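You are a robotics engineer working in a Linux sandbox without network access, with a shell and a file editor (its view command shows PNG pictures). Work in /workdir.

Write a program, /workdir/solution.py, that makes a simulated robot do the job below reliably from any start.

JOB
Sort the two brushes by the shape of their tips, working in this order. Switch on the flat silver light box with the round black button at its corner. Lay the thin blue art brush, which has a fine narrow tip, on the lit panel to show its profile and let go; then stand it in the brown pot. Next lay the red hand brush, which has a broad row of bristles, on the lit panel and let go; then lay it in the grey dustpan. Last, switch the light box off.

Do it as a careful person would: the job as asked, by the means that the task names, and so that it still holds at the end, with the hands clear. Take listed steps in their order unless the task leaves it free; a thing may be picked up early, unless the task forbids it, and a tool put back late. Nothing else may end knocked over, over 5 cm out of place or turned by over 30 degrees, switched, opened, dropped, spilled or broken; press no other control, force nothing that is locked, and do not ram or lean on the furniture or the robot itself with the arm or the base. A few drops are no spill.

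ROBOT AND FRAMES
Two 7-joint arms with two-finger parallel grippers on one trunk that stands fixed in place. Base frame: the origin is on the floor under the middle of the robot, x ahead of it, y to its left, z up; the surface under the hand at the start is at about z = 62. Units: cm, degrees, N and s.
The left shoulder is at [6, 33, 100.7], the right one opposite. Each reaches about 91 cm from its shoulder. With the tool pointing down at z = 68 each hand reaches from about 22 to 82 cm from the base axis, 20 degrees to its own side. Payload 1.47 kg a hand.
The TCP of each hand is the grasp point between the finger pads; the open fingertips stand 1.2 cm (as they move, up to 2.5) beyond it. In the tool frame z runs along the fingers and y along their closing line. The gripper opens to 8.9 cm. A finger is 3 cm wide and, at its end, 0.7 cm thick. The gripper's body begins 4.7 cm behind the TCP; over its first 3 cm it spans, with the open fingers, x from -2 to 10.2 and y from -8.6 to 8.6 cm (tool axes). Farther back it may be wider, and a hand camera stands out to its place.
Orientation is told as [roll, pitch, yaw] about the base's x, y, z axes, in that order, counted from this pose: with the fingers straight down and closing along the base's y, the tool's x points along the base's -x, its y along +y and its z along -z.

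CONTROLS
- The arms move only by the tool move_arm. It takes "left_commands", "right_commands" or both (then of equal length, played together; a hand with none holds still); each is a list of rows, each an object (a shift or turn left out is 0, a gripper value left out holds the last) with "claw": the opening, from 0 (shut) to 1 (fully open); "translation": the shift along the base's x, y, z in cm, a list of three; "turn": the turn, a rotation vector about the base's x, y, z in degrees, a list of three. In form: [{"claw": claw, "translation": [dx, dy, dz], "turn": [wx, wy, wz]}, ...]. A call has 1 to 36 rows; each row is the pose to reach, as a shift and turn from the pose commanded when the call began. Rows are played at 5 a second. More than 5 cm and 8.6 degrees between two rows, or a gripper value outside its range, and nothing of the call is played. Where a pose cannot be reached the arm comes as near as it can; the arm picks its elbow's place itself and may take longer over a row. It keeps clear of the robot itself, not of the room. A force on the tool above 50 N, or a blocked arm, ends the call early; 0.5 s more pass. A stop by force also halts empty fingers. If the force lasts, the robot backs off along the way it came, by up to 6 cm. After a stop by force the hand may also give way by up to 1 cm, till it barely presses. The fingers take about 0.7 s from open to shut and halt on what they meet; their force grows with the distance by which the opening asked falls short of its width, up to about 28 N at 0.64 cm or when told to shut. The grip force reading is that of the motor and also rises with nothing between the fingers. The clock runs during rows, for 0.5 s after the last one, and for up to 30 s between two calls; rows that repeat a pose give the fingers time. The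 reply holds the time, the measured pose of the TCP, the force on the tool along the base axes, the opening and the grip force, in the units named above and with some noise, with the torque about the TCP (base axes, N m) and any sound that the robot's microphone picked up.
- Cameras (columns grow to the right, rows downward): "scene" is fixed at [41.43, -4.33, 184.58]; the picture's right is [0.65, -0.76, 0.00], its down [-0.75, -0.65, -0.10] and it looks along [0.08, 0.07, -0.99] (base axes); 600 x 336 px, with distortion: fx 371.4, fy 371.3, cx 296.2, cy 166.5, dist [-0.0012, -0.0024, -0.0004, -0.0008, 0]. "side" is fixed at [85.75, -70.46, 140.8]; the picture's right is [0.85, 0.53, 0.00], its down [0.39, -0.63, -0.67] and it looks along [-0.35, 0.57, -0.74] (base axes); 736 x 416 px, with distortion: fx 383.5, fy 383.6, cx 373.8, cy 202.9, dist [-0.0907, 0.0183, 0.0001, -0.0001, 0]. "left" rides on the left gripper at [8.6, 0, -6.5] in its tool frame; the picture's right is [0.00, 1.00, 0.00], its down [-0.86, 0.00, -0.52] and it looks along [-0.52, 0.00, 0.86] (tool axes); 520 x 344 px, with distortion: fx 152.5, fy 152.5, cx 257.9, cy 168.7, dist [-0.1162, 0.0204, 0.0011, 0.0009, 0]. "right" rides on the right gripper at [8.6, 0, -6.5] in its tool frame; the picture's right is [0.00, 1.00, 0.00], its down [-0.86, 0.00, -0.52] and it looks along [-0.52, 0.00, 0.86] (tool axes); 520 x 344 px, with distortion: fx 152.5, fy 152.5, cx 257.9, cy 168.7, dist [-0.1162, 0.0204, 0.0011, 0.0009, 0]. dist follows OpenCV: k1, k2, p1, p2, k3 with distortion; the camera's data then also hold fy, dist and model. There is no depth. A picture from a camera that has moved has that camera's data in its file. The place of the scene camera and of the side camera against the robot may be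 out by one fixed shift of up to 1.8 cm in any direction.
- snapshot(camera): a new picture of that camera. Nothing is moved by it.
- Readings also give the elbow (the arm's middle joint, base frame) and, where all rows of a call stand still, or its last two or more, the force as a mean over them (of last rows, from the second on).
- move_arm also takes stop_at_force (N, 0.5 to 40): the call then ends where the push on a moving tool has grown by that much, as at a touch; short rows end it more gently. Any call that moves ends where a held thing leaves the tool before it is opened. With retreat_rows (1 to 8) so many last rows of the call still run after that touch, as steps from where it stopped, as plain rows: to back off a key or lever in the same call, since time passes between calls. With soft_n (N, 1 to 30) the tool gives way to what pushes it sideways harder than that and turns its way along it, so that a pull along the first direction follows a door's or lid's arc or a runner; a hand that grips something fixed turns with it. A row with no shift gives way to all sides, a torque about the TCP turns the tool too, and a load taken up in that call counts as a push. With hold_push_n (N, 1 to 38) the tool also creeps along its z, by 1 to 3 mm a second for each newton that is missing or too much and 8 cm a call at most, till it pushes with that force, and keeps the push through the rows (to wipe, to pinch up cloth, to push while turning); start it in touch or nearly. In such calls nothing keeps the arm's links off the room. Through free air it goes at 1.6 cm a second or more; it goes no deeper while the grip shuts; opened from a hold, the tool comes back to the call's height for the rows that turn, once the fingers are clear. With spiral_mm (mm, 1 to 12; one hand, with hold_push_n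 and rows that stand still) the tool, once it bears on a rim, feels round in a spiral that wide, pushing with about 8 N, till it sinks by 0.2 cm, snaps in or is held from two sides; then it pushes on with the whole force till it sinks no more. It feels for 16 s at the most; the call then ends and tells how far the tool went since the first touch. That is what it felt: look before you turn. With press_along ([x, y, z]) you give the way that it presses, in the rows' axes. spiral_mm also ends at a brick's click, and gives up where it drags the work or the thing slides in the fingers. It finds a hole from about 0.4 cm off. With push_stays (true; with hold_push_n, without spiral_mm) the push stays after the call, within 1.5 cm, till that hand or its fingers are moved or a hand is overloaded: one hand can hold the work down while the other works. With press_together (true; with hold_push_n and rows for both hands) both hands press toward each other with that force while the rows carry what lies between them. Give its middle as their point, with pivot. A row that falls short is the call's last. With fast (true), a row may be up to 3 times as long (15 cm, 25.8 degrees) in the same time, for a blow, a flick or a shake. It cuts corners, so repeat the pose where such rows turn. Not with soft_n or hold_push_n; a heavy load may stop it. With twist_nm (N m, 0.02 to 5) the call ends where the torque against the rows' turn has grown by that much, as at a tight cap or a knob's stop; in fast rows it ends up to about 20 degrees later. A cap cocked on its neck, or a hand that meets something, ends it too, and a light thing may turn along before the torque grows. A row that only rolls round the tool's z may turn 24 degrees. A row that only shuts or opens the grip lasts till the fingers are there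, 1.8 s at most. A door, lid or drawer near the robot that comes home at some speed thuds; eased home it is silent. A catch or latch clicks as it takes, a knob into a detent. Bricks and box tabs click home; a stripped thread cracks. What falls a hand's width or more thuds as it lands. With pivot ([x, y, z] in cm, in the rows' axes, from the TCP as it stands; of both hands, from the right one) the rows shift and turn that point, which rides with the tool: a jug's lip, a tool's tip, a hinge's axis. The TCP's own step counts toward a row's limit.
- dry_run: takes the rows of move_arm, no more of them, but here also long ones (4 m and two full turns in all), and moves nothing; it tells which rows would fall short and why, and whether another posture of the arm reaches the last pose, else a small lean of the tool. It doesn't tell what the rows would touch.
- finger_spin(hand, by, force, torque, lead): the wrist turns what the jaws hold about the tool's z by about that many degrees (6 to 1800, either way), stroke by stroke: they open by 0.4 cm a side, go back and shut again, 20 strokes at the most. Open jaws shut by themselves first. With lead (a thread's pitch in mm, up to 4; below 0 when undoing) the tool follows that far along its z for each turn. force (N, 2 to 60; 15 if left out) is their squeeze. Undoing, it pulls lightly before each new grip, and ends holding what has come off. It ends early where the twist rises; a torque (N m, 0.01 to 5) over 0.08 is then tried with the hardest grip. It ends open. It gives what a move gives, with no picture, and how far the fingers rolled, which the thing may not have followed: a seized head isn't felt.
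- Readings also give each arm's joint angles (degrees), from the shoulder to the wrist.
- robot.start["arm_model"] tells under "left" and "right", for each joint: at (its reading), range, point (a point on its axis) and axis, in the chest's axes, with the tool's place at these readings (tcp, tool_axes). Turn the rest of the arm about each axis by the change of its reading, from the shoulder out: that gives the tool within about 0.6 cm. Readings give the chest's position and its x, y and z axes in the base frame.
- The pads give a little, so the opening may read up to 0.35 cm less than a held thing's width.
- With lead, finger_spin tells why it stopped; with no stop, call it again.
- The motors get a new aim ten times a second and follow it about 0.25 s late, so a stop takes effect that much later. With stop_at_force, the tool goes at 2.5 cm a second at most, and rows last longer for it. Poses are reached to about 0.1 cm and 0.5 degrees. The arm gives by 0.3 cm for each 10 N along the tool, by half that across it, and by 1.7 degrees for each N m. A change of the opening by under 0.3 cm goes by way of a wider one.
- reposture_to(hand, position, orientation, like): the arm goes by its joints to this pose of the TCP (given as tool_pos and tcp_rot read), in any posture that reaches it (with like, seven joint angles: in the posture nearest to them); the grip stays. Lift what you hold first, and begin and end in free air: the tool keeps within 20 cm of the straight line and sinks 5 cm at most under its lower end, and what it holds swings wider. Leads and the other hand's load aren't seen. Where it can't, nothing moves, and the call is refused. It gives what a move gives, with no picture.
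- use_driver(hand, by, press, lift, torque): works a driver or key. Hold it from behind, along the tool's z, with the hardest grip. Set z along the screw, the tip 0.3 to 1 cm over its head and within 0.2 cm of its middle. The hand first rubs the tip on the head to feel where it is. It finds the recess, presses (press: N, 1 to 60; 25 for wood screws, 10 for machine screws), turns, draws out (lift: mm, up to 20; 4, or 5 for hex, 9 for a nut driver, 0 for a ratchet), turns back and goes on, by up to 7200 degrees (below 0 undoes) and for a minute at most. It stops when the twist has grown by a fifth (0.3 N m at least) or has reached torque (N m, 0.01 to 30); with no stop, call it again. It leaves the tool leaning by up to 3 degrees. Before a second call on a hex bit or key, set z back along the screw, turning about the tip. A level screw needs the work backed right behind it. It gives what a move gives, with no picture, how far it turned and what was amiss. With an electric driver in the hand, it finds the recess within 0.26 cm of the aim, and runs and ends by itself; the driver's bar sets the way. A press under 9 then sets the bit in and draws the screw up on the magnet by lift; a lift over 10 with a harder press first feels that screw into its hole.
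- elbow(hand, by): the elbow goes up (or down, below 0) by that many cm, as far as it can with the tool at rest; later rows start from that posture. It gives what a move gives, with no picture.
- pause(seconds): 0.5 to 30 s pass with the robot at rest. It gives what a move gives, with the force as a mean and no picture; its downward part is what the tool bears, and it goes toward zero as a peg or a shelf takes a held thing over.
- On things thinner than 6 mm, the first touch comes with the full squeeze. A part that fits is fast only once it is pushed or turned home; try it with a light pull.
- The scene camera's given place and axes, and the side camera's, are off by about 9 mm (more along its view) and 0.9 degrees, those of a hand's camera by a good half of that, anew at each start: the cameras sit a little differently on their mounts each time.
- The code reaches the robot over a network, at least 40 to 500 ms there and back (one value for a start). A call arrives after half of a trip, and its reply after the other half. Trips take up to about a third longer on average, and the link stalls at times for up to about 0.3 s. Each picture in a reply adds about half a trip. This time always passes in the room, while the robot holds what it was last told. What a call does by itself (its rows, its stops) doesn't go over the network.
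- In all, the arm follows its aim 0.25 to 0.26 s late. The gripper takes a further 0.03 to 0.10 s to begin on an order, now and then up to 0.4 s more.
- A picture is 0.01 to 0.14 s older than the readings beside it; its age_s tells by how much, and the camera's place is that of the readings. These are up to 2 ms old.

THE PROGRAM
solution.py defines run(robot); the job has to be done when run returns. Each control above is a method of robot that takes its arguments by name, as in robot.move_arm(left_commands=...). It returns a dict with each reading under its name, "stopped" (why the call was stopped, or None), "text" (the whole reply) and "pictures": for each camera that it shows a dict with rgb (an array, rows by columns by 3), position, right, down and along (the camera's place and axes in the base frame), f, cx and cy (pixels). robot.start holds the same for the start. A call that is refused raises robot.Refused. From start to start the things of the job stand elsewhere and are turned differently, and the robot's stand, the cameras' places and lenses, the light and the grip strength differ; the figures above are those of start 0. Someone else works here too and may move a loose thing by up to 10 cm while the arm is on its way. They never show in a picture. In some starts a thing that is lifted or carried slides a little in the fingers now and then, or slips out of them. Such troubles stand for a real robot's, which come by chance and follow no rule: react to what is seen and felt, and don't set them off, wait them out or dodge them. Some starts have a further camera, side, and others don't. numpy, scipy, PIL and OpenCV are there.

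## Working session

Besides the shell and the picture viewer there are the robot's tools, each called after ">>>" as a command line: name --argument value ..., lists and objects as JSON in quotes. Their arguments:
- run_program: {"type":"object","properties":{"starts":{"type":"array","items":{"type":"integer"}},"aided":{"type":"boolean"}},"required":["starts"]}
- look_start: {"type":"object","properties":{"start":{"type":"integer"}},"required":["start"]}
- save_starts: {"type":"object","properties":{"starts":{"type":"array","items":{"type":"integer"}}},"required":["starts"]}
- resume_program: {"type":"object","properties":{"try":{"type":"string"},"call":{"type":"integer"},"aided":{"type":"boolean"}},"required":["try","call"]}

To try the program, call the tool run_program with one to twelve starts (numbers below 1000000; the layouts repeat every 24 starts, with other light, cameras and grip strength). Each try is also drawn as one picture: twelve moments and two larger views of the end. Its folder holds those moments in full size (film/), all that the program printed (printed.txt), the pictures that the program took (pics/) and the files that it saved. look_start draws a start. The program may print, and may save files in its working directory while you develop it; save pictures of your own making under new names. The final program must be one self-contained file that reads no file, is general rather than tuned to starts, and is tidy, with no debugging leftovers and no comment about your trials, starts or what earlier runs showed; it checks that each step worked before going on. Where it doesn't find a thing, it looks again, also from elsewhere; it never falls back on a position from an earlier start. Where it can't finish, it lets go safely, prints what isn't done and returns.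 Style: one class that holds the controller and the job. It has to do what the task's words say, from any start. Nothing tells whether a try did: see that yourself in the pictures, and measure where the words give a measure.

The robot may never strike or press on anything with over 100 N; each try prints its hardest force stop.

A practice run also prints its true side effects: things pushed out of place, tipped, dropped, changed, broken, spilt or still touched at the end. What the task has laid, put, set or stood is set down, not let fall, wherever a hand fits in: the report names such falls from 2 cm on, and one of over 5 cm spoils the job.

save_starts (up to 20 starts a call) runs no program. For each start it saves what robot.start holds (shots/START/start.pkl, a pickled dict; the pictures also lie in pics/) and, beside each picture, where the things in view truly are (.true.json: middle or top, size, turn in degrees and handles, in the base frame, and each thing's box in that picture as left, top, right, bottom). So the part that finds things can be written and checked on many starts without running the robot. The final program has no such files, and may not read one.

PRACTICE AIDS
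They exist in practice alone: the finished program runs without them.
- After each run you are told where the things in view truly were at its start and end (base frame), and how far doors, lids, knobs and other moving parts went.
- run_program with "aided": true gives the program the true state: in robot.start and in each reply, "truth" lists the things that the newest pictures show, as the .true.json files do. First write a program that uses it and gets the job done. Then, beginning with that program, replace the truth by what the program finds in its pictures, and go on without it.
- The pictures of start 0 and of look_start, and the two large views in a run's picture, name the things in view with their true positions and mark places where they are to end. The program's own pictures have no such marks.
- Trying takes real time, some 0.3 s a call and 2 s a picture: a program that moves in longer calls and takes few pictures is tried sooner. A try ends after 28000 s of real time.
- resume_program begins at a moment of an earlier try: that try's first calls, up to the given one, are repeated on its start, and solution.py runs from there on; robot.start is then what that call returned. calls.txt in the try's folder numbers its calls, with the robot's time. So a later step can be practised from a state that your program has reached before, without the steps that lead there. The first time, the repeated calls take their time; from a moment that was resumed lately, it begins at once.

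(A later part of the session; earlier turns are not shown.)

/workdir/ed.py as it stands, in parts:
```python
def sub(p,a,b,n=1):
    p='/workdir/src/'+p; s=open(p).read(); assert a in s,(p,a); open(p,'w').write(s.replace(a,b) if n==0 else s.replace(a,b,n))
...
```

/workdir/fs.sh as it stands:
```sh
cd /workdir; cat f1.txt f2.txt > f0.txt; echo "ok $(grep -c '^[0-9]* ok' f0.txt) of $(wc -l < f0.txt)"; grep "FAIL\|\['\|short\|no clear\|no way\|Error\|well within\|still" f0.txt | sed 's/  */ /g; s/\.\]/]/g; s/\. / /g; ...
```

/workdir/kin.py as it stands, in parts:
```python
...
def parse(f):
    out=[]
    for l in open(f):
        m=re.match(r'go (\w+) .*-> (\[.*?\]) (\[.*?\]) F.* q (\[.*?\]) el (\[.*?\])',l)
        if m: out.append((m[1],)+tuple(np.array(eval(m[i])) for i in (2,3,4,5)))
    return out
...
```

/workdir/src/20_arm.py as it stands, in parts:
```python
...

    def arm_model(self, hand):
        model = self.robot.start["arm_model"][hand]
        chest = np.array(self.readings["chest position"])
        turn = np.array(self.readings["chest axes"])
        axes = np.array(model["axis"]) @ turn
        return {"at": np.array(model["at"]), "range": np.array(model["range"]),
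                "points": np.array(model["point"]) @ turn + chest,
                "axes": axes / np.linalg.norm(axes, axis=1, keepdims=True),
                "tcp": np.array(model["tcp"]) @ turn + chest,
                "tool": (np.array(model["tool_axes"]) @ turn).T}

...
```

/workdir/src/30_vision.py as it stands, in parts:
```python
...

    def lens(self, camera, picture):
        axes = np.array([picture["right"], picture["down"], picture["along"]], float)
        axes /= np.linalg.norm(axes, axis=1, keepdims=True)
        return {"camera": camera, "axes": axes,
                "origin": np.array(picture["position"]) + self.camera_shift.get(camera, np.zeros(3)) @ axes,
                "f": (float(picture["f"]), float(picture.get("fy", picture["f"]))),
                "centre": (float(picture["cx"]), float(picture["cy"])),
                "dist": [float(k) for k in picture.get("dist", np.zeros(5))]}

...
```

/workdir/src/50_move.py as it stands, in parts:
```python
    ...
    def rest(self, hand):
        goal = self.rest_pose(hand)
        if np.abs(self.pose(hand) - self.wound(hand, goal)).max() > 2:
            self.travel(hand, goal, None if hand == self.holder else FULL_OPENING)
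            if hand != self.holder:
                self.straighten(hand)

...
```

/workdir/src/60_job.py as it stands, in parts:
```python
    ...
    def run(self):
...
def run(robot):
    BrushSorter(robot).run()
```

```bash
cd /workdir && cat src/40_plan.py src/50_move.py
```

```text
    # ------------------------------------------------------------------ planning

    @staticmethod
    def strain(gap, margin):
        """A cost that is slight where a gap exceeds its margin, and 10 where none is left."""
        return 10 * np.exp(np.minimum(-3 * gap / margin, 4))

    def crowding(self, balls, without=()):
        """The cost of each row of balls for coming near the room and the things."""
        cost = np.zeros(len(balls))
        balls = balls.astype(np.float32)
        for name, pose in self.things.items():
            if name in without or name == self.held:
                continue
            margin, blocks = self.solids[self.form.get(name, name)]
            local = self.to_local(pose, balls[..., :3]).astype(np.float32)
            gap = np.inf
            for block in np.array(blocks, np.float32):
                beyond = np.maximum(np.abs(local - block[:3]) - block[3:6], 0)
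                flat = np.maximum(np.hypot(beyond[..., 0], beyond[..., 1]) - block[6], 0)
                gap = np.minimum(gap, np.hypot(flat, beyond[..., 2]))
            cost += self.strain((gap - balls[..., 3]).min(1), margin)
        return cost

    def awkwardness(self, hand, joints, misses, carried, without=()):
        """The cost of rows of joint angles: reach, joint stops, the other arm, the room and the things."""
        low, high = self.arms[hand]["range"].T
        room = np.minimum(joints - low, high - joints)
        room[:, 3] = np.minimum(joints[:, 3] - 40, room[:, 3])
        balls = self.arm_balls(hand, joints, carried)
        other = self.resting_balls(HANDS[hand == "left"])
        own = balls[:, 1::2, None]
        apart = np.linalg.norm(own[..., :3] - other[:, :3], axis=3) - own[..., 3] - other[:, 3]
        return (self.strain(room, 18).sum(1) + 10 * misses + self.strain(apart.min((1, 2)), 8)
                + self.crowding(balls, without))

    def rest_pose(self, hand, inward=0.0, tilt=0.0):
        """A high pose near the shoulder; swung inward, the hand camera overlooks the desk."""
        yaw = self.wrap(self.things["desk"][3]) - SIDE[hand] * inward
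        wrist = self.arms[hand]["points"][1] + 39 * self.heading(yaw) + [0, 0, 34]
        return self.backed_off([*wrist, yaw + SIDE[hand] * 28, tilt], -25)

    def resting_balls(self, hand):
        joints = self.posture(hand, self.rest_pose(hand)[None])[0]
        return self.arm_balls(hand, joints, np.array([[0, 0, -5, 8.0], [0, 0, -15, 7.0]]))[0]

    def pose_cost(self, hand, poses, opening, without):
        """The cost of working at tool poses (any array of them), coming in along the fingers."""
        cost = 0.0
        for distance in (0, 5, HOVER):
            near = self.backed_off(poses.reshape(-1, 5), distance)
            cost = np.maximum(cost, self.awkwardness(
                hand, *self.posture(hand, near), self.hand_balls(opening), without))
        for failed, penalty in self.shunned[hand]:
            alike = np.abs(self.wrap(near[:, 3:] - failed[3:])).max(1) < 12
            cost += penalty * (alike & (np.linalg.norm(near[:, :3] - failed[:3], axis=1) < HOVER))
        return cost.reshape(poses.shape[:-1])

    def grasps(self, name):
        """Ways to hold a brush, as tool poses in its frame, and how much each is disliked."""
        form = self.form[name]
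        heights = TIP_HEIGHTS[form]
        if name == "art brush":
            along, flip, tilt, height = self.grid(
                [-6.5, -3.5, -1, 0.5, 2, 5.5], [0, 180], [-48, -35, -22, -11, 0, 11, 20], heights).T
            dislike = np.abs(along + 0.5) * 0.12 + (tilt / 36) ** 2
        else:
            along, flip, tilt, height = self.grid(
                [1, 3, 5.5] if form == name else [4.5, 6.5], [0, 180], [-42, -30, -15, 0, 15, 25], heights).T
            dislike = np.abs(along - HAND_BALANCE) * 0.4 + np.abs(tilt) * 0.03 + height - heights[0]
        grasps = np.column_stack([along, 0 * along, 0 * along, flip, tilt])
        grasps[:, 2] = height + FINGER_CORNER * np.abs(np.sin(np.radians(tilt)))
        return self.backed_off(grasps, self.finger_reach(WIDTH[form])), dislike

    def jaws(self, name, skew=0):
        return min(1.2 * WIDTH[self.form[name]] + 2.0 + 0.06 * abs(skew), FULL_OPENING)

    def taking_pose(self, name, grasp, skew):
        """The tool pose for a grasp. Fingers set askew turn the brush into line as they shut."""
        reach = self.finger_reach(WIDTH[self.form[name]])
        tips = self.backed_off(grasp, -reach) + [0, 0, 0, skew, 0]
        return self.compose(self.things[name], self.backed_off(tips, reach))

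    def panel_margin(self, name, local):
        """How far a brush at these poses in the light box's frame lies inside the panel's edge."""
        balls = self.thing_balls(name)
        middles = self.to_base(local[..., None, :], balls[:, :3]) - PANEL_MIDDLE
        return (PANEL_HALF - np.abs(middles[..., :2]) - balls[:, 3:]).min((-1, -2))

    def lying_cost(self, name, places, without):
        """The cost of a brush at these poses for coming near the other things."""
        balls = self.thing_balls(name)
        middles = self.to_base(places[:, None], balls[:, :3])
        return self.crowding(np.dstack([middles, np.broadcast_to(balls[:, 3], middles.shape[:2])]), without)

    def places(self, name, target):
        """Poses at which a brush can be put down at the target, and their costs."""
        if target == "pot":
            places = self.compose(self.things[target], self.grid(0, 0, 0, np.arange(0, 360, 15)))
            return places, np.zeros(len(places))
        if target == "light box":
            local = self.grid(np.arange(-9, 6, 2.0), np.arange(-12, 13, 3.0), BOX_HEIGHT, np.arange(0, 360, 15))
            cost = self.strain(self.panel_margin(name, local), 3.0)
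        else:
            local = self.grid(np.arange(3, 11, 1.0), np.arange(-6, 7, 1.0), PAN_FLOOR, np.arange(0, 360, 10))
            cost = 0.06 * np.sum((local[:, :2] - PAN_MIDDLE[:2]) ** 2, 1)
        places, cost = self.compose(self.things[target], local[cost < 4]), cost[cost < 4]
        cost += self.lying_cost(name, places, self.touched(name, target))
        good = np.flatnonzero(cost < cost.min() + 1.5)
        good = good[np.argsort(np.linalg.norm(places[good, :2], axis=1))[:200]]
        if target == "light box":
            cost[good] += self.onward_cost(name, places[good])
        good = good[np.argsort(cost[good], kind="stable")[:70]]
        return places[good], cost[good]

    @staticmethod
    def touched(name, support):
        """What the fingers may come right up to, at work on a brush that lies on this support."""
        return (name, support) if support == "light box" else (name,)

    def endings(self, hand, name, target, grasps, places):
        """Tool poses [grasp, place] that put a brush down at these places of the target, and their costs."""
        jaws, touched = self.jaws(name), self.touched(name, target)
        if target != "pot":
            poses = self.compose(places, grasps[:, None])
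            return poses, self.pose_cost(hand, poses, jaws, touched)
        cos, sin = np.cos(np.radians(LEAN)), np.sin(np.radians(LEAN))
        along, _, above, flip, tilt = (grasps + [ART_HALF, 0, -ART_RADIUS, 0, 0]).T
        upright = np.column_stack([0.4 + along * sin - above * cos, 0 * along,
                                   POT_FLOOR + along * cos + above * sin, flip, tilt + 90 - LEAN])
        poses = self.compose(places, upright[:, None])
        fit = (flip == 0) & (tilt < -20) & (np.abs(along - 13.5) < 2)
        cost = np.full(poses.shape[:2], 99.0)
        if fit.any():
            cost[fit] = np.maximum(*[self.pose_cost(hand, poses[fit] + [0, 0, rise, 0, 0], jaws, touched)
                                     for rise in (0, POT_HEIGHT + 2)])
        return poses, cost

    def onward_cost(self, name, places):
        """For places on the panel, the least cost of taking a brush from there to where it belongs."""
        grasps, dislike = self.grasps(name)
        homes, fitting = self.places(name, HOME[name])
        best = np.full(len(places), TOO_COSTLY)
        for hand in HANDS:
            ending = dislike + (fitting + self.endings(hand, name, HOME[name], grasps, homes)[1]).min(1)
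            fit = np.argsort(ending)[:min(12, (ending < TOO_COSTLY).sum())]
            if len(fit):
                taking = self.endings(hand, name, "light box", grasps[fit], places)[1]
                best = np.minimum(best, (ending[fit, None] + taking).min(0))
        return best

    def plan_grasp(self, name, target):
        """The cost, hand, grasp and skew that best take a brush from where it lies to the target."""
        grasps, dislike = self.grasps(name)
        touched = self.touched(name, "light box" if self.things[name][2] > DESK_Z + 1 else "desk")
        places, fitting = self.places(name, target)
        skews = SKEWS.get(self.form[name], [0])
        plans = [(np.inf, None, None, 0)]
        for hand in HANDS:
            poses = self.wound(hand, [self.taking_pose(name, grasps, skew) for skew in skews])
            taking = dislike + [self.pose_cost(hand, row, self.jaws(name, skew), touched)
                                for row, skew in zip(poses, skews)]
            for cost, row in zip(taking[1:], poses[1:]):  # askew, the fingers swing the brush round
                swung = self.held_pose(row, grasps)
                cost += 4 + 0.03 * np.abs(self.wrap(swung[:, 3] - self.things[name][3]))
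                cost += 0.3 * np.minimum(self.lying_cost(name, swung, touched), 10)
            fit = np.flatnonzero(taking.min(0) < 2 * TOO_COSTLY)
            if len(fit):
                way = taking[:, fit].argmin(0)
                ends, cost = self.endings(hand, name, target, grasps[fit], places)
                cost = taking[way, fit] + (cost + fitting + self.detour(hand, poses[way, fit, None], ends)).min(1)
                plans.append((cost.min(), hand, grasps[fit[cost.argmin()]], skews[way[cost.argmin()]]))
        return min(plans, key=lambda plan: plan[0])

    def lies_badly(self, name):
        """Whether a brush had better be laid anew on the panel before it is taken to where it belongs."""
        cost = self.plan_grasp(name, HOME[name])[0]
        return cost > TOO_COSTLY / 2 and cost > self.plan_grasp(name, "light box")[0] + 2

    def plan_ending(self, target):
        """The cost and the tool pose at which the held brush is best put down at the target."""
        hand, name = self.holder, self.held
        places, fitting = self.places(name, target)
        ends, cost = self.endings(hand, name, target, self.grasp[None], places)
        cost = cost[0] + fitting + self.detour(hand, self.pose(hand), ends[0])
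        return cost.min(), ends[0, cost.argmin()]

    def easiest(self, hand, poses):
        """Of some tool poses in free air, the one that suits the arm best, and its cost."""
        cost = self.awkwardness(hand, *self.posture(hand, poses), self.carried_balls(hand))
        cost += self.detour(hand, self.pose(hand), poses)
        return cost.min(), poses[cost.argmin()]

    def detour(self, hand, start, ends):
        """A small cost for long ways and turns."""
        change = self.wound(hand, ends) - start
        return 0.02 * np.linalg.norm(change[..., :2], axis=-1) + 0.006 * np.abs(change[..., 3])

    @staticmethod
    def pace(corners, stride):
        """After how many rows each of these tool poses is reached, at a stride in cm."""
        change = np.diff(corners, axis=0)
        rows = np.maximum(np.linalg.norm(change[:, :3], axis=1) / stride, np.linalg.norm(change[:, 3:], axis=1) / 7.5)
        return np.append(0, np.cumsum(rows + 1e-6))

    def along(self, corners, shares, stride):
        """Tool poses at these shares of the way along some corners."""
        marks = self.pace(corners, stride)
        return np.column_stack([np.interp(shares * marks[-1], marks, column) for column in corners.T])

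    def route(self, hand, goal):
        """The corners of a clear way for the tool from where it is to the goal."""
        start, goal = self.pose(hand), self.wound(hand, goal)
        middle = (start + goal) / 2
        routes = []
        for rise in (None, 0, 4, 9, 16):
            for aside in np.vstack([np.zeros(3), *[r * self.heading(np.arange(0, 360, 60)) for r in (9, 20)]]):
                corners = np.array([start, start, middle + [*aside, 0, 0], goal, goal])
                if rise is not None:
                    corners[1:4, 2] = max(start[2], goal[2]) + rise
                routes.append(corners)
                if aside.any() and rise in (0, 9):
                    routes.append(np.array([start, [*corners[2, :3], *start[3:]], corners[2],
                                            [*corners[2, :3], *goal[3:]], goal]))
        routes = np.array(routes)
        paths = np.array([self.along(corners, np.linspace(0, 1, 36), 4.0) for corners in routes])
        joints, misses = self.follow(hand, self.joints(hand), paths)
        cost = self.awkwardness(hand, joints.reshape(-1, 7), 0.3 * misses.ravel(), self.carried_balls(hand))
        cost = cost.reshape(len(routes), -1)
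        effort = 0.03 * np.linalg.norm(np.diff(routes[..., :3], axis=1), axis=2).sum(1)
        effort += 0.06 * np.abs(joints[:, -1, 2])  # the elbow's swing out of its upright plane
        effort += 6 * (joints[:, -1, 5] < FLIPPED)
        if hand == self.holder:  # a load is carried low, and over the desk
            effort += 0.1 * routes[..., 2].max(1)
            cost += 1.5 * ~self.on_desk(paths[..., :3], -6.0)
        given = cost[:, :1] * (np.linalg.norm(paths[..., :3] - start[:3], axis=2) < 4)  # by where the hand is now
        best = ((cost - given).max(1) + 2 * cost.mean(1) + effort).argmin()
        if cost[best].max() > max(TOO_COSTLY, cost[best, 0] + 2):
            self.shunned[hand].append((goal, 10))
            raise RuntimeError(f"no clear way for the {hand} hand")
        return routes[best, 1:]

    # ------------------------------------------------------------------ moving

    def send(self, hand, poses, opening=None, **options):
        """Play tool poses as the rows of one call; returns why it was stopped, or None."""
        tcp, tool = self.aim[hand]
        turns = Rotation.from_matrix(self.tool_axes(poses) @ tool.T).as_rotvec(degrees=True)
        rows = [{"translation": (pose[:3] - tcp).tolist(), "turn": turn.tolist()} for pose, turn in zip(poses, turns)]
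        if opening is not None:
            rows = [dict(row, claw=opening / FULL_OPENING) for row in rows]
        self.readings.update(self.robot.move_arm(**{hand + "_commands": rows}, **options))
        self.aim[hand] = poses[-1, :3], self.tool_axes(poses[-1])
        tcp, tool = self.measured(hand)
        astray = np.linalg.norm(tcp - self.aim[hand][0]) > 0.8 or np.abs(tool - self.aim[hand][1]).max() > 0.04
        if self.readings["stopped"] or astray:
            self.aim[hand] = tcp, tool
        self.check_hold()
        return self.readings["stopped"]

    def glide(self, hand, corners, opening=None):
        """Move through free air along tool poses, starting and stopping gently."""
        corners = np.vstack([self.pose(hand), corners])
        stride = 2.5 if hand == self.holder else 4.0
        rows = self.pace(corners, stride)[-1]
        calls = int(np.ceil(rows / 21))
        speed = np.array([0.25, 0.5, 0.75] + [1] * int(np.ceil(max(rows / calls - 3, 0))) + [0.75, 0.5, 0.25, 0])
        for call in range(calls):
            poses = self.along(corners, (call + np.cumsum(speed) / speed.sum()) / calls, stride)
            if self.send(hand, poses, opening):
                raise RuntimeError(f"the {hand} arm was stopped on its way")
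        if np.linalg.norm(self.pose(hand)[:3] - corners[-1, :3]) > 1.0:
            raise RuntimeError(f"the {hand} arm fell short")

    def shift(self, hand, goal):
        """Glide straight to a nearby tool pose."""
        self.glide(hand, [self.wound(hand, goal, self.joints(hand)[6])])

    def creep(self, hand, goal, force):
        """Move straight to a tool pose, slowing toward its end; tells whether a touch ended the move."""
        start, goal = self.pose(hand), self.wound(hand, goal, self.joints(hand)[6])
        self.way_back.setdefault(hand, start)
        length = max(np.linalg.norm((goal - start)[:3]), 0.1)
        left = np.concatenate([np.arange(length - 0.3, 1.6, -max(0.5, length / 26)), np.arange(1.4, -0.1, -0.2)])
        poses = goal + (start - goal) * (left[left < length] / length)[:, None]
        return bool(self.send(hand, poses, stop_at_force=force))

    def withdraw(self, hand, goal=None):
        """Take a hand straight up from its work, the way it came or to a given pose."""
        came_from = self.way_back.pop(hand, None)
        goal = came_from if goal is None else goal
        if goal is not None:
            self.shift(hand, goal)

    def set_jaws(self, hand, opening, rows=1):
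        """Open or shut the fingers with the tool at rest; more rows make it slower."""
        openings = np.linspace(self.opening(hand), opening, rows + 1)[1:]
        commands = [{"claw": float(np.clip(value / FULL_OPENING, 0, 1))} for value in openings]
        self.readings.update(self.robot.move_arm(**{hand + "_commands": commands}))

    def check_hold(self):
        if self.held and self.opening(self.holder) < 0.3 * WIDTH[self.form[self.held]]:
            name = self.let_go()
            self.doubt[name] = np.inf
            raise RuntimeError(f"the {name} is not in the fingers")

    def let_go(self):
        """Note that the held brush now lies where the hand had it; returns its name."""
        name, pose = self.held, self.held_pose(self.pose(self.holder), self.grasp)
        pose[2] = self.ground(pose[:3])
        self.things[name], self.doubt[name] = pose, 3.0
        self.holder = self.held = self.grasp = None
        return name

    def flipped(self, hand):
        return self.joints(hand)[5] < FLIPPED

    def straighten(self, hand):
        """Bring an elbow that has swung out to a side back above the arm, and a flipped wrist back."""
        if abs(self.joints(hand)[2]) <= 30 and not self.flipped(hand):
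            return
        for goal in (self.pose(hand), self.pose(hand) + [0, 0, 10, 0, 0], self.rest_pose(hand)):
            like = self.posture(hand, goal[None])[0][0]
            cost = self.awkwardness(hand, np.linspace(self.joints(hand), like, 15), 0, self.carried_balls(hand))
            if abs(like[6]) < 168 and cost.max() < max(TOO_COSTLY, cost[0] + 2):
                with suppress(self.robot.Refused):
                    self.readings.update(self.robot.reposture_to(
                        hand=hand, position=goal[:3].tolist(), orientation=[0.0, -goal[4], self.wrap(goal[3])],
                        like=like.tolist()))
                    self.aim[hand] = self.measured(hand)
                    return
            if not self.flipped(hand):
                return

    def travel(self, hand, goal, opening=None):
        if self.flipped(hand):
            self.straighten(hand)
        if 15 < abs(self.joints(hand)[2]) < 75:  # a leaning elbow would swing out farther on the way
            with suppress(self.robot.Refused):
                self.readings.update(self.robot.elbow(hand=hand, by=10))
        self.glide(hand, self.route(hand, goal), opening)

    def rest(self, hand):
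        goal = self.rest_pose(hand)
        if np.abs(self.pose(hand) - self.wound(hand, goal)).max() > 2:
            self.travel(hand, goal, None if hand == self.holder else FULL_OPENING)
            if hand != self.holder:
                self.straighten(hand)

    def reach(self, hand, goal, opening=None):
        """Send a hand to a pose, with the other one out of its way."""
        self.rest(HANDS[hand == "left"])
        self.travel(hand, goal, opening)
```

```bash
cd /workdir && cat src/60_job.py
```

```text
    # ------------------------------------------------------------------ looking about

    def survey(self):
        """Find the light box, the desk, the lamp and the things to sort."""
        for turn in (0, 40, -80):
            for hand in HANDS if turn else ():
                self.shift(hand, self.pose(hand) + [0, 0, 0, turn, 0])
            pictures = {camera: self.snapshot(camera) for camera in CAMERAS}
            for hand in HANDS:
                self.calibrate(hand, [pictures[hand]])
            views = [self.make_view(camera, pictures[camera]) for camera in CAMERAS]
            if self.notice(views, "light box"):
                break
        else:
            raise RuntimeError("the light box was not found")
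        self.things["desk"] = self.fit_desk(views)
        for name in MOVABLE:
            self.notice(views, name, any_form=False)
        for inward in (24, 8):
            for hand in HANDS:
                self.straighten(hand)
                self.travel(hand, self.rest_pose(hand, inward, 14))
            views = [self.look(camera) for camera in CAMERAS]
            if self.find_lamp(views):
                break
        for name in MOVABLE:
            self.notice(views, name, least_share=0.97, any_form=False)
        for name in MOVABLE:
            self.locate(name)

    def overlook(self, place):
        """Pictures of a place on the desk from a free hand above it or, with no place, of the whole desk."""
        if place is None:
            for hand in HANDS:
                self.rest(hand)
            return [self.look(camera) for camera in CAMERAS]
        poses = np.array([[*(place[:2] - back * self.heading(yaw)[:2]), DESK_Z + height, yaw, tilt]
                          for back, height, tilt in ((4, 22, 0), (4, 27, 0), (12, 22, 20))
                          for yaw in range(0, 360, 30)])
        cost, pose, hand = min([(*self.easiest(hand, poses), hand) for hand in HANDS], key=lambda plan: plan[0])
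        if cost > TOO_COSTLY:
            return []
        self.reach(hand, pose, FULL_OPENING)
        return [self.look(hand)]

    def search(self, name):
        """Find a thing anywhere on the desk: round its last place, from above, and part by part."""
        last = [self.things[name]] if name in self.things else []
        parts = self.to_base(self.things["desk"], self.grid([-16, 12], [-30, 0, 30], 0))
        for place in [*last, None, *parts]:
            self.doubt[name] = np.inf
            if not self.notice(self.overlook(place), name):
                continue
            if self.doubt[name] < (2.0 if name == "light box" else 1.2):
                return
            self.doubt[name] = np.inf
            if self.notice(self.overlook(self.things[name]), name, 13):
                return
        raise RuntimeError(f"the {name} was not found")

    def locate(self, name, doubt=99.0):
        """Search for a thing, with empty hands, unless its place is known this well."""
        if self.doubt.get(name, np.inf) > doubt:
            self.lay_aside()
            self.search(name)

    def overlooked(self, name):
        """Whether a thing has been found again just where a close look missed it."""
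        return self.near(self.things[name], self.missed, 1.5, 8)

    def glance(self, hand, name):
        """Take a picture from a hand at work on a thing, and note what stands round that."""
        view = self.look(hand)
        for other in MOVABLE:
            if other != name and other not in self.handled:
                self.notice([view], other, 12, 0.97, any_form=False)
        return view

    def close_look(self, hand, name):
        """Find a thing afresh from a hand near it; returns the picture."""
        view = self.glance(hand, name)
        self.doubt[name] = np.inf
        if not self.notice([view], name, 13, 0.25 if name == "dustpan" else 0.45):
            self.missed = self.things[name]
            self.shunned[hand].append((self.pose(hand), 4))
            raise RuntimeError(f"the {name} is no longer where it was")
        return view

    def glow(self, view):
        """How bright the panel looks, beside the desk and in itself."""
        points = PANEL_MIDDLE + self.grid(np.linspace(-10, 10, 15), np.linspace(-16, 16, 21), 0)
        level, tone, seen = self.sample(view, self.to_base(self.things["light box"], points), "level", "tone", "seen")
        if seen.mean() < 0.1:
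            raise RuntimeError("the panel is out of sight")
        return np.median((tone.mean(1) + level / 250)[seen > 0.9])

    def panel_has_moved(self, view):
        """Whether the picture shows the lit panel to be off its known place."""
        shifts = self.grid(np.arange(-10, 11), np.arange(-10, 11), 0, [-15, 0, 15])
        poses = self.compose(self.things["light box"], shifts + [PANEL_MIDDLE[0], 0, 0, 0])
        score, share = self.agreement(view, self.shapes["lit panel"][-1], poses)
        fit = score / np.maximum(share, 0.4)
        return fit.max() > fit[np.abs(shifts).max(1) <= 2].max() + 0.15

    def between_fingers(self, hand, name):
        """Whether a brush still lies where the open fingers have come down."""
        if self.overlooked(name):
            return True
        expected, view = self.things[name], self.look(hand)
        least_score, *_, parts = self.shapes[self.form[name]]
        poses = self.compose(expected, self.grid([-1, 0, 1], np.linspace(-0.8, 0.8, 9), 0, np.linspace(-3, 3, 5)))
        score, share = self.agreement(view, parts, poses)
        there = (score > (least_score - 0.07) * share).any()
        if there and name == "art brush":
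            poses, fits = self.art_brush_fits(view, poses[score.argmax()])
            there = any(self.near(pose, expected, 1.5, 10) for pose in poses[fits > fits.max() - 0.05])
        if not there:
            self.missed = expected
        return there

    def lies_within(self, name, target):
        """Whether a brush, as last seen, lies on the panel or in the dustpan."""
        brush, place = self.things[name], self.things[target]
        local = np.append(self.to_local(place, brush[:3]), brush[3] - place[3])
        if target == "dustpan":
            return (np.abs(local[:3] - PAN_MIDDLE) < 8).all()
        return self.panel_margin(name, local) > -0.5

    def out_of_balance(self, hand):
        """Whether the wrist feels the hand brush to be held far from where it should be."""
        across = self.heading(self.pose(hand)[3] - self.grasp[3] + 90)
        lever = 100 * across @ self.readings[hand + "_torque"] / HAND_WEIGHT
        return abs(HAND_BALANCE - lever - self.grasp[0]) > 4.5

    # ------------------------------------------------------------------ the job

    def switch(self, on):
        """Press the button with shut fingers, and see that the panel changes as wanted."""
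        def presses():
            button = self.to_base(self.things["light box"], BUTTON)
            return self.backed_off(self.grid(*button, np.arange(0, 360, 15), 0), self.finger_reach(0))

        if self.shining == on:
            return
        self.locate("light box")
        plans = []
        for hand in HANDS:
            cost = self.pose_cost(hand, presses(), 0, ["light box"]) + self.detour(hand, self.pose(hand), presses())
            cost += 0.01 * np.abs(self.wrap(presses()[:, 3] - self.things["light box"][3] - 40))
            plans.append((cost.min(), hand, cost.argmin()))
        _, hand, best = min(plans)
        self.reach(hand, self.backed_off(presses()[best], HOVER + 6), 0)
        view = self.glance(hand, "light box")
        expected = self.to_base(self.things["light box"], BUTTON)
        button = self.match(view, "button", expected, 5.0)
        if not button or button[1] < 0.6:
            self.doubt["light box"] = np.inf
            raise RuntimeError("the button was not found")
        self.things["light box"][:2] += button[0][:2] - expected[:2]
        before, press = self.glow(view), presses()[best]
        self.shift(hand, self.backed_off(press, 3))
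        self.creep(hand, self.backed_off(press, -0.7), 5.0)
        self.withdraw(hand, self.backed_off(press, HOVER + 6))
        change = self.glow(self.look(hand)) - before
        if abs(change) > 0.2:
            self.shining = change > 0
        if self.shining != on:
            raise RuntimeError("the light box did not switch")

    def approach(self, name, target):
        """Bring a hand above a brush in a way that suits the target; returns the hand, its grasp and its skew."""
        for slack in (1.5, 2.0, 3.0, 3.0):
            cost, hand, grasp, skew = self.plan_grasp(name, target)
            if cost > 2 * TOO_COSTLY:
                self.doubt[name] = np.inf
                raise RuntimeError(f"no way to take the {name}")
            form, planned = self.form[name], self.taking_pose(name, grasp, skew)
            self.reach(hand, self.backed_off(planned, HOVER), self.jaws(name, skew))
            self.close_look(hand, name)
            if self.form[name] == form and self.near(self.taking_pose(name, grasp, skew), planned, slack, 8):
                return hand, grasp, skew
        raise RuntimeError(f"the {name} was not seen to lie still")

    def grip(self, name, target):
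        """Shut the fingers on a brush where it lies; tells whether they were in line with it."""
        hand, grasp, skew = self.approach(name, target)
        pose = self.taking_pose(name, grasp, skew)
        self.shunned[hand].append((self.pose(hand), 1.5))  # till it has worked
        self.shift(hand, self.backed_off(pose, HOVER - 3))
        self.creep(hand, pose - [0, 0, 0.3 * (name == "art brush" and not skew), 0, 0], 2.5)
        if self.pose(hand)[2] > pose[2] + 0.6 or not self.between_fingers(hand, name):
            self.doubt[name] = np.inf
            raise RuntimeError(f"the {name} is not between the fingers")
        self.set_jaws(hand, 0, 2)
        self.holder, self.held, self.grasp = hand, name, grasp
        self.handled.add(name)
        self.check_hold()
        self.shunned[hand].pop()
        return not skew

    def pick(self, name, target):
        """Take a brush up; one that lies badly for the target is first laid anew, or turned where it lies."""
        self.locate(name)
        self.locate(target, 2.0)
        if self.form[name] == "standing brush":
            raise RuntimeError(f"the {name} stands in the pot before its time")
        if target != "light box" and self.lies_badly(name):
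            self.lay(name, "light box")
        if not self.grip(name, target):
            self.release()
            self.grip(name, target)
        hand, pose = self.holder, self.pose(self.holder)
        self.withdraw(hand, pose + [0, 0, 4, 0, 0])
        if name == "hand brush" and self.out_of_balance(hand):
            self.set_down(pose)
            self.release()
            self.doubt[name] = np.inf
            raise RuntimeError(f"the {name} was taken by its end")

    def bring(self, name, target):
        """Carry a brush to just above the target; returns the tool pose at which to set it down."""
        self.locate(target)
        if not self.held:
            self.pick(name, target)
        hand = self.holder
        for _ in range(4):
            cost, pose = self.plan_ending(target)
            if cost > 2 * TOO_COSTLY:
                raise RuntimeError(f"no way to bring the {name} to the {target}")
            planned = self.things[target]
            outlook = hover = pose + [0, 0, POT_HEIGHT + 3 if target == "pot" else 8, 0, 0]
            if target == "pot":  # from straight above, it is out of the camera's sight
                outlook = self.easiest(hand, np.array([
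                    hover - [*back * self.heading(pose[3]), 0, less] for back, less in ((12, 0), (7, 15), (2, 30))]))[1]
            self.reach(hand, outlook)
            if target == "light box" or self.form[name] == "brush on its back":  # its bristles blind the camera
                return pose
            if not self.overlooked(target):
                self.close_look(hand, target)
            if self.near(self.things[target], planned, 1.5, 5):
                change = np.append(self.things[target][:3] - planned[:3], [0, 0])
                self.shift(hand, hover + change - [0, 0, 1, 0, 0])
                return pose + change
        raise RuntimeError(f"the {target} was not seen to stand still")

    def set_down(self, pose):
        """Lower the held brush until it is borne; returns how far above the given pose that was."""
        hand = self.holder
        if not self.creep(hand, pose - [0, 0, 0.6, 0, 0], 2.0):
            self.creep(hand, pose - [0, 0, 1.8, 0, 0], 2.0)
        elif self.pose(hand)[2] > pose[2] + 0.8:
            self.creep(hand, pose, 4.0)  # levels a brush that hangs askew
        return self.pose(hand)[2] - pose[2]

    def release(self):
        hand = self.holder
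        self.set_jaws(hand, self.jaws(self.let_go()), 3)
        self.withdraw(hand, self.backed_off(self.pose(hand), HOVER))

    def start_afresh(self, target):
        """After a bad fit at the target, lay the brush back on the panel so as to take it anew."""
        name = self.held
        self.withdraw(self.holder)
        self.lay(name, "light box")
        self.doubt[target] = np.inf
        raise RuntimeError(f"the {name} did not go into the {target}")

    def lay(self, name, target):
        """Lay a brush on the panel or in the dustpan, let go, and see that it lies there."""
        pose = self.bring(name, target)
        hand = self.holder
        if self.set_down(pose) > 2.0 and target == "dustpan":
            self.start_afresh(target)
        self.release()
        view = self.close_look(hand, name)
        if target == "dustpan":
            self.notice([view], target, 12)
        elif self.panel_has_moved(view):
            self.search(target)
        if not self.lies_within(name, target):
            raise RuntimeError(f"the {name} does not lie well within the {target}")

    def stand(self, name, target):
        """Stand the art brush in the pot, tip up, let go, and see that it stands there."""
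        if not self.held:
            self.locate(name)
            if self.form[name] == "standing brush":
                return
        pose = self.bring(name, target)
        hand = self.holder
        if self.set_down(pose) > 5.0:
            self.start_afresh(target)
        pot = self.spot(self.look(hand), target, target, 6, 0.5)
        if not pot or not self.near(pot[0], self.things[target], 3.2):
            raise RuntimeError(f"the {name} has come down beside the {target}")
        self.release()
        self.close_look(hand, name)
        if self.form[name] != "standing brush":
            raise RuntimeError(f"the {name} does not stand in the {target}")

    def lay_aside(self):
        """Put a brush that is still held down on the panel."""
        if self.held:
            self.lay(self.held, "light box")

    def put_down(self):
        """Lower a brush that is still held onto whatever lies under the hand, and let go."""
        if self.held:
            pose = self.pose(self.holder)
            self.creep(self.holder, [*pose[:2], DESK_Z + self.grasp[2] - 1, *pose[3:]], 2.0)
            self.release()

    def persist(self, step, *arguments):
        """Try a step several times, from clear poses; tells whether it came off."""
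        for _ in range(6):
            try:
                for hand in HANDS:
                    self.withdraw(hand)
                step(*arguments)
                return True
            except (RuntimeError, self.robot.Refused) as trouble:
                print("Setback:", trouble)
        return False

    def run(self):
        steps = [("find the things", self.survey),
                 ("switch the light box on", self.switch, True),
                 ("lay the art brush on the lit panel", self.lay, "art brush", "light box"),
                 ("stand the art brush in the pot", self.stand, "art brush", "pot"),
                 ("lay the hand brush on the lit panel", self.lay, "hand brush", "light box"),
                 ("lay the hand brush in the dustpan", self.lay, "hand brush", "dustpan"),
                 ("switch the light box off", self.switch, False)]
        while steps and self.persist(*steps[0][1:]):
            steps.pop(0)
        if "desk" in self.things:
            if not self.persist(self.lay_aside):
                self.persist(self.put_down)
            if len(steps) > 1 and self.shining and self.persist(*steps[-1][1:]):
                steps.pop()
            for hand in HANDS:
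                self.persist(self.rest, hand)
        print("Not done: " + "; ".join(step[0] for step in steps) if steps else "The job is done.")


def run(robot):
    BrushSorter(robot).run()
```

```bash
cd /workdir && cat src/*.py > /tmp/full.py && awk 'length>120{print FILENAME": "FNR": "length}' /tmp/full.py; python3 -m pyflakes /tmp/full.py 2>&1 | head; python3 - <<'E'
import ast,re,collections
s=open('/tmp/full.py').read()
t=ast.parse(s)
names=[]
for n in t.body:
    if isinstance(n,ast.Assign):
        for x in ast.walk(n.targets[0]):
            if isinstance(x,ast.Name): names.append(x.id)
    if isinstance(n,ast.ClassDef):
        for f in n.body:
            if isinstance(f,ast.FunctionDef): names.append(f.name)
for n in names:
    c=len(re.findall(r'\b'+n+r'\b',s))
    if c<2: print('unused',n)
for a in set(re.findall(r'self\.(\w+)',s)):
    if len(re.findall(r'(self|cls)\.'+a+r'\b',s))<2 and a not in names: print('attr once',a)
for c in "wood warm silver grey black dark red maroon brown bristly cool blue white level tone seen".split():
    print(c,len(re.findall('"'+c+'"',s)),end='; ')
print()
# unused locals / args
for f in ast.walk(t):
    if isinstance(f,ast.FunctionDef):
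        st={x.id for x in ast.walk(f) if isinstance(x,ast.Name) and isinstance(x.ctx,ast.Store)}|{a.arg for a in f.args.args}
        ld={x.id for x in ast.walk(f) if isinstance(x,ast.Name) and isinstance(x.ctx,ast.Load)}
        u=st-ld-{'_'}
        if u: print(f.name,u)
        if not ast.get_docstring(f) and f.end_lineno-f.lineno>6: print('no doc',f.name,f.end_lineno-f.lineno)
E
./fs.sh | head -5; cat debug_tail.py | head -60
```

```text
python3.13: No module named pyflakes
unused __init__
wood 3; warm 2; silver 3; grey 5; black 4; dark 3; red 17; maroon 2; brown 5; bristly 4; cool 3; blue 5; white 4; level 1; tone 2; seen 3; 
no doc __init__ 20
no doc arm_model 9
no doc lens 7
no doc run 17
ok 23 of 23
1025 ok wall 5.4 calls 97 sw 27 el 7 re 0/0 ['arms@51 -0.2 r travel<approach<grip [38 28 82 31 56] [ 45 33 110 29 -0] balls (np.int64(20), np.int64(11), np.int64(0))', 'arms@52 -0.1 r travel<approach<grip [ 20 10 91 -53 40] [ 45 33 110 29 -0] balls (np.int64(0), np.int64(11), np.int64(0))'] DROP [ 66 -3 64 -417] brush on its left; #73 H lost 17s
1026 ok wall 4.5 calls 129 sw 45 el 8 re 0/0 MOVE art [51 3 62 65]; #27 A gone; #37 no clear way for left hand x3; MOVE han [ 56 -14 62 268]; #71 H gone; DROP [ 54 -17 62 -247] brush on its left; #82 H lost; DROP [ 55 -15 62 -217] brush on its left; #92 H lost 24s
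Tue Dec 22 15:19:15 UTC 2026


# ---- development wrapper
import time as _time, traceback as _tb
np.set_printoptions(precision=1, suppress=True, linewidth=200)
_NAMES = {"art brush": "art brush", "hand brush": "hand brush", "pot": "brush water pot", "dustpan": "dustpan", "light box": "light box"}
class _Spy:
    def __init__(s, robot):
        s._r = robot; s.start = robot.start; s.Refused = robot.Refused; s.n = 0; s.T = {}; s.note(robot.start)
    def note(s, rep):
        t = rep.get("truth") or []
        s.fresh = {x["name"] for x in t}
        for x in t: s.T[x["name"]] = x
    def __getattr__(s, k):
        f = getattr(s._r, k)
        def g(**a):
            s.n += 1
            try: rep = f(**a)
            except s.Refused as e:
                print(f"#{s.n} {k} REFUSED {str(e)[:200]}"); raise
            if k == "snapshot":
                s.note(rep); print(f"#{s.n} snap {a['camera']}")
            else:
                h = a.get("hand") or ("left" if "left_commands" in a else "right")
                heard = [l for l in rep["text"].splitlines() if "heard" in l]
                print(f"#{s.n} {k[:4]} {h[0]} t{rep['time_s']:.0f} p{rep[h+'_tool_pos']} r{rep[h+'_tcp_rot']} F{rep[h+'_ft_force']} w{rep[h+'_width']} q{np.round(rep[h+'_joint angles']).astype(int).tolist()}", (rep["stopped"] or "")[:110], *heard)
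            return rep
        return g
def _wrap(name, show):
    f = getattr(BrushSorter, name)
    def g(self, *a, **k):
        t = _time.process_time(); r = f(self, *a, **k); show(self, a, r, _time.process_time() - t); return r
    setattr(BrushSorter, name, g)
def _noticed(self, a, r, t):
    n = a[1]; T = self.robot.T.get(_NAMES[n]); txt = ""
    if r and T and T.get("centre") and _NAMES[n] in self.robot.fresh:
        p = self.things[n]; txt = f"err {np.array(p[:2]) - T['centre'][:2]} {self.wrap(p[3] - T['yaw'] - 90 * (n == 'light box')) * (n != 'pot'):.0f} tilt {T.get('tilt')}"
    print(f"   {n}: {r} {self.things.get(n)} {self.form.get(n) if self.form.get(n) != n else ''} d{self.doubt.get(n, 99):.1f} sc {self._sc} {txt}"); self._sc = []
def _matched(self, a, r, t):
    if a[1] != "button": self._sc.append((round(r[1], 2), round(r[2], 2)) if r else 0)
BrushSorter._sc = []
_wrap("match", _matched); _wrap("notice", _noticed)
for _n in ("plan_grasp", "plan_ending", "find_lamp", "glow", "between_fingers", "panel_has_moved", "out_of_balance", "set_down"):
    _wrap(_n, lambda self, a, r, t, n=_n: print(f"   {n} {[x for x in a if isinstance(x, str)]} -> {r} {self.things.get('lamp') if n == 'find_lamp' else ''} ({t:.1f}s)"))
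import copy as _copy, pickle as _pickle, sys as _sys
_LOG = []
def _looked(self, a, r, t):
    _LOG.append(_copy.deepcopy(dict(call=self.robot.n, camera=a[0], why=[_sys._getframe(k).f_code.co_name for k in (3, 4)],
        readings={k: v for k, v in self.readings.items() if k not in ("pictures", "truth", "arm_model")},
        truth={k: v for k, v in self.robot.T.items() if k in self.robot.fresh},
        state={k: getattr(self, k) for k in ("things", "doubt", "form", "holder", "held", "grasp", "camera_shift", "wood", "solids", "handled")})))
    T = self.robot.T.get(self.held)
    if T and self.held in self.robot.fresh and T.get("centre"):
        tcp, tool = self.measured(self.holder); mid = (np.array([0, 0, 0.5 if self.held == "art brush" else 3.9]) - self.grasp[:3]) @ self.tool_axes(self.grasp)
        print(f"   in hand: off {(np.array(T['centre']) - tcp) @ tool - mid} tilt {T.get('tilt')}")
_wrap("snapshot", _looked)
def _hooks(B, cfg):
    print("DEV", cfg)
    plan, grasps, reach, skews = B.plan_grasp, B.grasps, B.reach, dict(SKEWS)
    def plan_grasp(name, target):
```

```bash
cd /workdir && cat ed.py && python3 - <<'E'
from ed import sub
sub('20_arm.py','''    def arm_model(self, hand):
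''','''    def arm_model(self, hand):
        """An arm's joints and tool in the base frame, at the model's own joint angles."""
''') if 'def arm_model' in open('src/20_arm.py').read() else sub('10_head.py','''    def arm_model(self, hand):
''','''    def arm_model(self, hand):
        """An arm's joints and tool in the base frame, at the model's own joint angles."""
''')
sub('30_vision.py','''    def lens(self, camera, picture):
''','''    def lens(self, camera, picture):
        """The place, axes and optics of the camera that took a picture."""
''')
sub('60_job.py','''    def run(self):
''','''    def run(self):
        """Do the steps in their order; whatever comes of them, end with empty hands at rest."""
''')
sub('60_job.py','except (RuntimeError, self.robot.Refused) as trouble:','except (RuntimeError, ValueError, self.robot.Refused) as trouble:')
E
./build.sh; cat fz.py | head -150
```

```text
def sub(p,a,b,n=1):
    p='/workdir/src/'+p; s=open(p).read(); assert a in s,(p,a); open(p,'w').write(s.replace(a,b) if n==0 else s.replace(a,b,n))
def between(p,a,b,new):
    p='/workdir/src/'+p; s=open(p).read(); i=s.index(a); j=s.index(b,i) if b else len(s); open(p,'w').write(s[:i]+new+s[j:])
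1468 solution.py
# kinematic fuzzing of the whole job: fz.py first last [level]
import sys,time,pickle,copy,io,contextlib,numpy as np
from rp import M
from scipy.spatial.transform import Rotation
L=pickle.load(open('layouts.pkl','rb'))
import glob,os
if not os.path.exists('starts.pkl'):
    STARTS=[[] for _ in range(24)]; seen=set()
    for f in glob.glob('shots/*/start.pkl')+glob.glob('runs/*/record.pkl'):
        n=int(f.split('/')[1].split('start')[-1])
        if n in seen: continue
        st=pickle.load(open(f,'rb')); st=st.get('start',st); seen.add(n); STARTS[n%24].append({k:v for k,v in st.items() if k not in('pictures','truth')})
    pickle.dump(STARTS,open('starts.pkl','wb'))
STARTS=pickle.load(open('starts.pkl','rb'))
class Rob:
    class Refused(Exception): pass
    def __init__(s,st): s.start=st
    def elbow(s,hand,by):
        B=s.B; q=B.joints(hand); lo,hi=B.arms[hand]['range'].T; z0=None; B.count['elbow']+=1; B.calls+=1
        for _ in range(150):
            tcp,tool,pts,ax=B.chain(hand,q[None]); J=np.concatenate([np.cross(ax[0],tcp[0]-pts[0]),30*ax[0]],1).T
            n=np.linalg.svd(J)[2][-1]; z=pts[0,3,2]; z0=z if z0 is None else z0
            dz=(np.cross(ax[0,:3],pts[0,3]-pts[0,:3])[:,2]*n[:3]).sum()
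            if abs(dz)<0.8 or z-z0>by: break
            new=q+np.sign(dz)*n*2
            if (new<lo+5).any() or (new>hi-5).any(): break
            q=B.follow(hand,new,B.pose(hand)[None,None])[0][0,-1]; B.check(hand,q[None])
        B.readings[hand+'_joint angles']=q; return {}
    def reposture_to(s,hand,position,orientation,like):
        B=s.B; B.count['repo']+=1; B.calls+=1; pose=np.array([*position,orientation[2],-orientation[1]])
        q=B.follow(hand,np.array(like),np.repeat(pose[None,None],4,1))[0][0,-1]
        path=np.linspace(B.joints(hand),q,20); tcp=B.chain(hand,path)[0]; a,b=tcp[0],tcp[-1]
        t=np.clip((tcp-a)@(b-a)/max((b-a)@(b-a),1e-6),0,1); dev=np.linalg.norm(tcp-a-t[:,None]*(b-a),axis=1).max()
        pass
        B.check(hand,path); B.put(hand,q); return {}
class F(M.BrushSorter):
    def __init__(B,seed,level):
        things,st=L[seed%24]; S=STARTS[seed%24]; st=S[seed//24%len(S)]; things=dict(things); things['desk']=M.BrushSorter.compose(things['light box'],[1.2,-2.2,0,0]); B.wall=(99,); r=Rob(st); r.B=B; super().__init__(r); B.rng=np.random.default_rng(seed); B.level=level
        B.T=copy.deepcopy(things); B.TF={n:n for n in M.MOVABLE}; B.lit=False; B.inhand=None; B.log=[]; B.calls=0; B.maxsw=0
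        import collections; B.count=collections.Counter(); B.moves=level; B.drops=level>1; B.readings['stopped']=None; B.bad=set()
    def put(B,h,q):
        tcp,tool,_,_=B.chain(h,q[None]); e=Rotation.from_matrix(tool[0]@M.TOOL_DOWN).as_euler('xyz',degrees=True)
        B.readings.update({h+'_joint angles':q,h+'_tool_pos':tcp[0].tolist(),h+'_tcp_rot':e.tolist()}); B.aim[h]=B.measured(h)
        if tcp[0,2]<80: B.maxsw=max(B.maxsw,abs(q[2]))
    def check(B,h,q):
        lo,hi=B.arms[h]['range'].T
        import traceback; why='<'.join(f.name for f in traceback.extract_stack()[::-1][1:7] if f.name not in('send','glide','persist','run','reach','one'))
        over=np.maximum(lo-q,q-hi).max(0)
        if over.max()>1.5: B.bad.add(f'limit{1+over.argmax()} {h[0]} by {over.max():.0f} {why}@{B.calls}')
        if 'desk' not in B.things: return
        balls=B.arm_balls(h,q,B.hand_balls(B.opening(h)))
        g=(57.5-B.to_local(B.T['desk'],balls[...,:3])[...,1]-balls[...,3]).min(1)
        if g[0]>g.min() and g.min()<B.wall[0]: B.wall=(g.min(),why,q[g.argmin(),:3].round())
        for n in ('robot','lamp','pot','dustpan'):
            if n in B.things and (c:=B.crowding(balls,[m for m in B.things if m!=n])).max()>12:
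                k=B.crowding(balls[c.argmax()][:,None],[m for m in B.things if m!=n]).argmax(); B.bad.add(f'hit {n} {h[0]} {c.max():.0f} ball{k} {balls[c.argmax(),k].round()} q{q[c.argmax()].round()} {why}@{B.calls}')
        o=B.present_balls(M.HANDS[h=='left']); d=np.linalg.norm(balls[:,1:,None,:3]-o[1:,:3],axis=3)-balls[:,1:,None,3]-o[1:,3]
        if d.min()<0: B.bad.add(f'arms@{B.calls} {d.min():.1f} {h[0]} {why} {B.pose(h).round()} {B.pose(M.HANDS[h=="left"]).round()} balls {np.unravel_index(d.argmin(),d.shape)}')
    def send(B,h,poses,opening=None,**o):
        B.calls+=1; drop=B.inhand and B.holder==h and B.drops and not o and B.rng.random()<0.12
        whole=poses
        if drop: poses=poses[:1+B.rng.integers(len(poses))]
        q=B.follow(h,B.joints(h),np.repeat(poses,2,0)[None])[0][0]; B.check(h,q[1::2]); lo,hi=B.arms[h]['range'].T; B.put(h,np.clip(q[-1],lo,hi))
        if opening is not None: B.readings[h+'_width']=opening
        if drop:
            n=B.inhand; form=B.TF[n] if n=='art brush' else B.rng.choice(M.FORMS[n]); p=B.pose(h)
            if B.jolt(n,np.array([p[0],p[1],62,p[3]]),0,6,180,form): B.inhand=None; B.drops=B.rng.random()<0.3; B.readings[h+'_width']=0; B.log.append(f'DROP {B.T[n].round()} {form}')
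            elif len(whole)>len(poses): return B.send(h,whole[len(poses):],opening)
        B.check_hold()
        if o and B.moves and B.rng.random()<0.2 and not B.inhand:
            n=min(('art brush','hand brush'),key=lambda n:np.linalg.norm(B.T[n][:2]-poses[-1,:2]))
            if np.linalg.norm(B.T[n][:2]-poses[-1,:2])<9 and B.jolt(n,B.T[n],5,10,35,B.TF[n]): B.moves-=1; B.log.append(f'MOVE {n[:3]} {B.T[n].round()}')
        if not o and B.moves and B.inhand and B.rng.random()<0.05:
            n=M.HOME[B.inhand]
            if np.linalg.norm(B.T[n][:2]-poses[-1,:2])>18 and B.jolt(n,B.T[n],5,10,35,n): B.moves-=1; B.log.append(f'MOVE {n[:3]} {B.T[n].round()}')
        if o and np.linalg.norm(poses[-1,:2]-B.to_base(B.T['light box'],M.BUTTON)[:2])<1.2 and B.opening(h)<0.2: B.lit=not B.lit
        return 'touch' if o else None
    def jolt(B,name,base,r0,r1,turn,form):
        rng=B.rng; keep=B.things,B.form,B.held; B.things,B.form,B.held={**B.T,'robot':np.zeros(4)},{**B.TF,name:form},None
        try:
            for _ in range(60):
                p=base+[*(rng.uniform(r0,r1)*B.heading(rng.uniform(0,360)))[:2],0,rng.uniform(-turn,turn)]; p[2]=B.ground(p[:3])
                if name in ('pot','dustpan'):
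                    pts=B.to_base(p,np.array([[0,0,0]] if name=='pot' else [[-17,0,0],[17,12,0],[17,-12,0],[-4,12,0],[-4,-12,0],[6,12,0]])); balls=np.column_stack([pts+[0,0,1],np.full(len(pts),4 if name=='pot' else 0.5)])
                    if p[2]>63: continue
                else: balls=B.thing_balls(name); balls[:,:3]=B.to_base(p,balls[:,:3])
                on=p[2]>63
                if not B.on_desk(balls[:,:3],0).all() or on and (B.ground(balls[:,:3])<63).mean()>0.3: continue
                if B.crowding(balls[None],(name,'light box') if on else (name,))[0]<4: B.T[name]=p; B.TF[name]=form; return True
        finally: B.things,B.form,B.held=keep
    def creep(B,h,goal,force):
        goal=np.array(goal,float); goal[2]+=0.6*bool(B.held); return super().creep(h,goal,force)
    def set_jaws(B,h,opening,rows=1):
        B.calls+=1
        if opening==0:
            p=B.pose(h); tip=B.backed_off(p,-2.5)
            for n in ('art brush','hand brush'):
                l=B.to_local(B.T[n],tip[:3])
                if abs(l[1])<3 and abs(l[0])<10 and B.TF[n]!='standing brush':
                    B.inhand=n; opening=M.WIDTH[B.TF[n]]
        elif B.inhand:
            n=B.inhand; B.inhand=None; B.T[n]=B.things[n].copy()
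            if n=='art brush' and np.linalg.norm(B.pose(h)[:2]-B.T['pot'][:2])<5: B.T[n]=B.T['pot'].copy(); B.TF[n]='standing brush'
            elif B.T[n][2]>63 and B.lit: B.count['shown '+n]+=1
        B.readings[h+'_width']=opening
    def snapshot(B,c): B.calls+=1; return c
    def calibrate(B,*a): pass
    def make_view(B,c,p): return {'camera':c,'origin':np.array([41,-4,184.]) if c=='scene' else B.measured(c)[0]+B.measured(c)[1]@[8.6,0,-6.5]}
    def fit_desk(B,v): return B.T['desk']+[B.rng.normal(),B.rng.normal()*1.3-0.5,0,B.rng.normal()*0.6]
    def find_lamp(B,v): B.things['lamp']=B.T['lamp']; B.solids['lamp']=(5.0,[(0,0,1,0,0,9,8)]); return True
    def spot(B,v,name,form,reach,least):
        T=B.T[name]
        if form!=B.TF.get(name,name) or reach and np.linalg.norm(T[:2]-B.things[name][:2])>reach or name==B.inhand: return None
        if v['camera']!='scene' and np.linalg.norm(T[:2]-v['origin'][:2])>45: return None
        return T+B.rng.normal(size=4)*[.25,.25,0,.8],0.9,1.0
    def match(B,v,form,middle,r,least=0.5): return np.append(B.to_base(B.T['light box'],M.BUTTON),0),1,1
    def panel_has_moved(B,v): return False
    def glow(B,v): return 0.8+0.9*B.lit
    def between_fingers(B,h,n): B.calls+=1; return B.near(B.T[n],B.things[n],2.5,10)
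    def out_of_balance(B,h): return False
def one(seed,level,verbose=False):
    B=F(seed,level); t=time.time()
    class W:
        def write(s,x):
            if x.strip() and x!='Setback:': B.log.append(f'#{B.calls} '+x.strip().replace('the ','').replace(' is not between fingers',' gone').replace(' is not in fingers',' lost'))
    with contextlib.redirect_stdout(W()): B.run()
    ok=B.TF['art brush']=='standing brush' and np.linalg.norm(B.T['hand brush'][:2]-B.T['dustpan'][:2])<13 and not B.lit and B.count['shown art brush'] and B.count['shown hand brush'] and not B.inhand
    import itertools
    log=[k+(f' x{n}' if (n:=len(list(g)))>1 else '') for k,g in itertools.groupby(B.log)]
    print(seed,'ok' if ok else 'FAIL',f'wall {B.wall[0]:.1f} {B.wall[1:] if B.wall[0]<4 else ""} calls {B.calls} sw {B.maxsw:.0f} el {B.count["elbow"]} re {B.count["repo"]}/{B.count["refused"]}',sorted(B.bad) or '','; '.join(log[:-1] if ok else log),f'{time.time()-t:.0f}s',flush=True)
    return B
if __name__=='__main__':
    for seed in range(int(sys.argv[1]),int(sys.argv[2])):
        if not os.environ.get('TIGHT') or seed%24 in (2,6,12,14,16,17,18,20): one(seed,int(sys.argv[3]))
```

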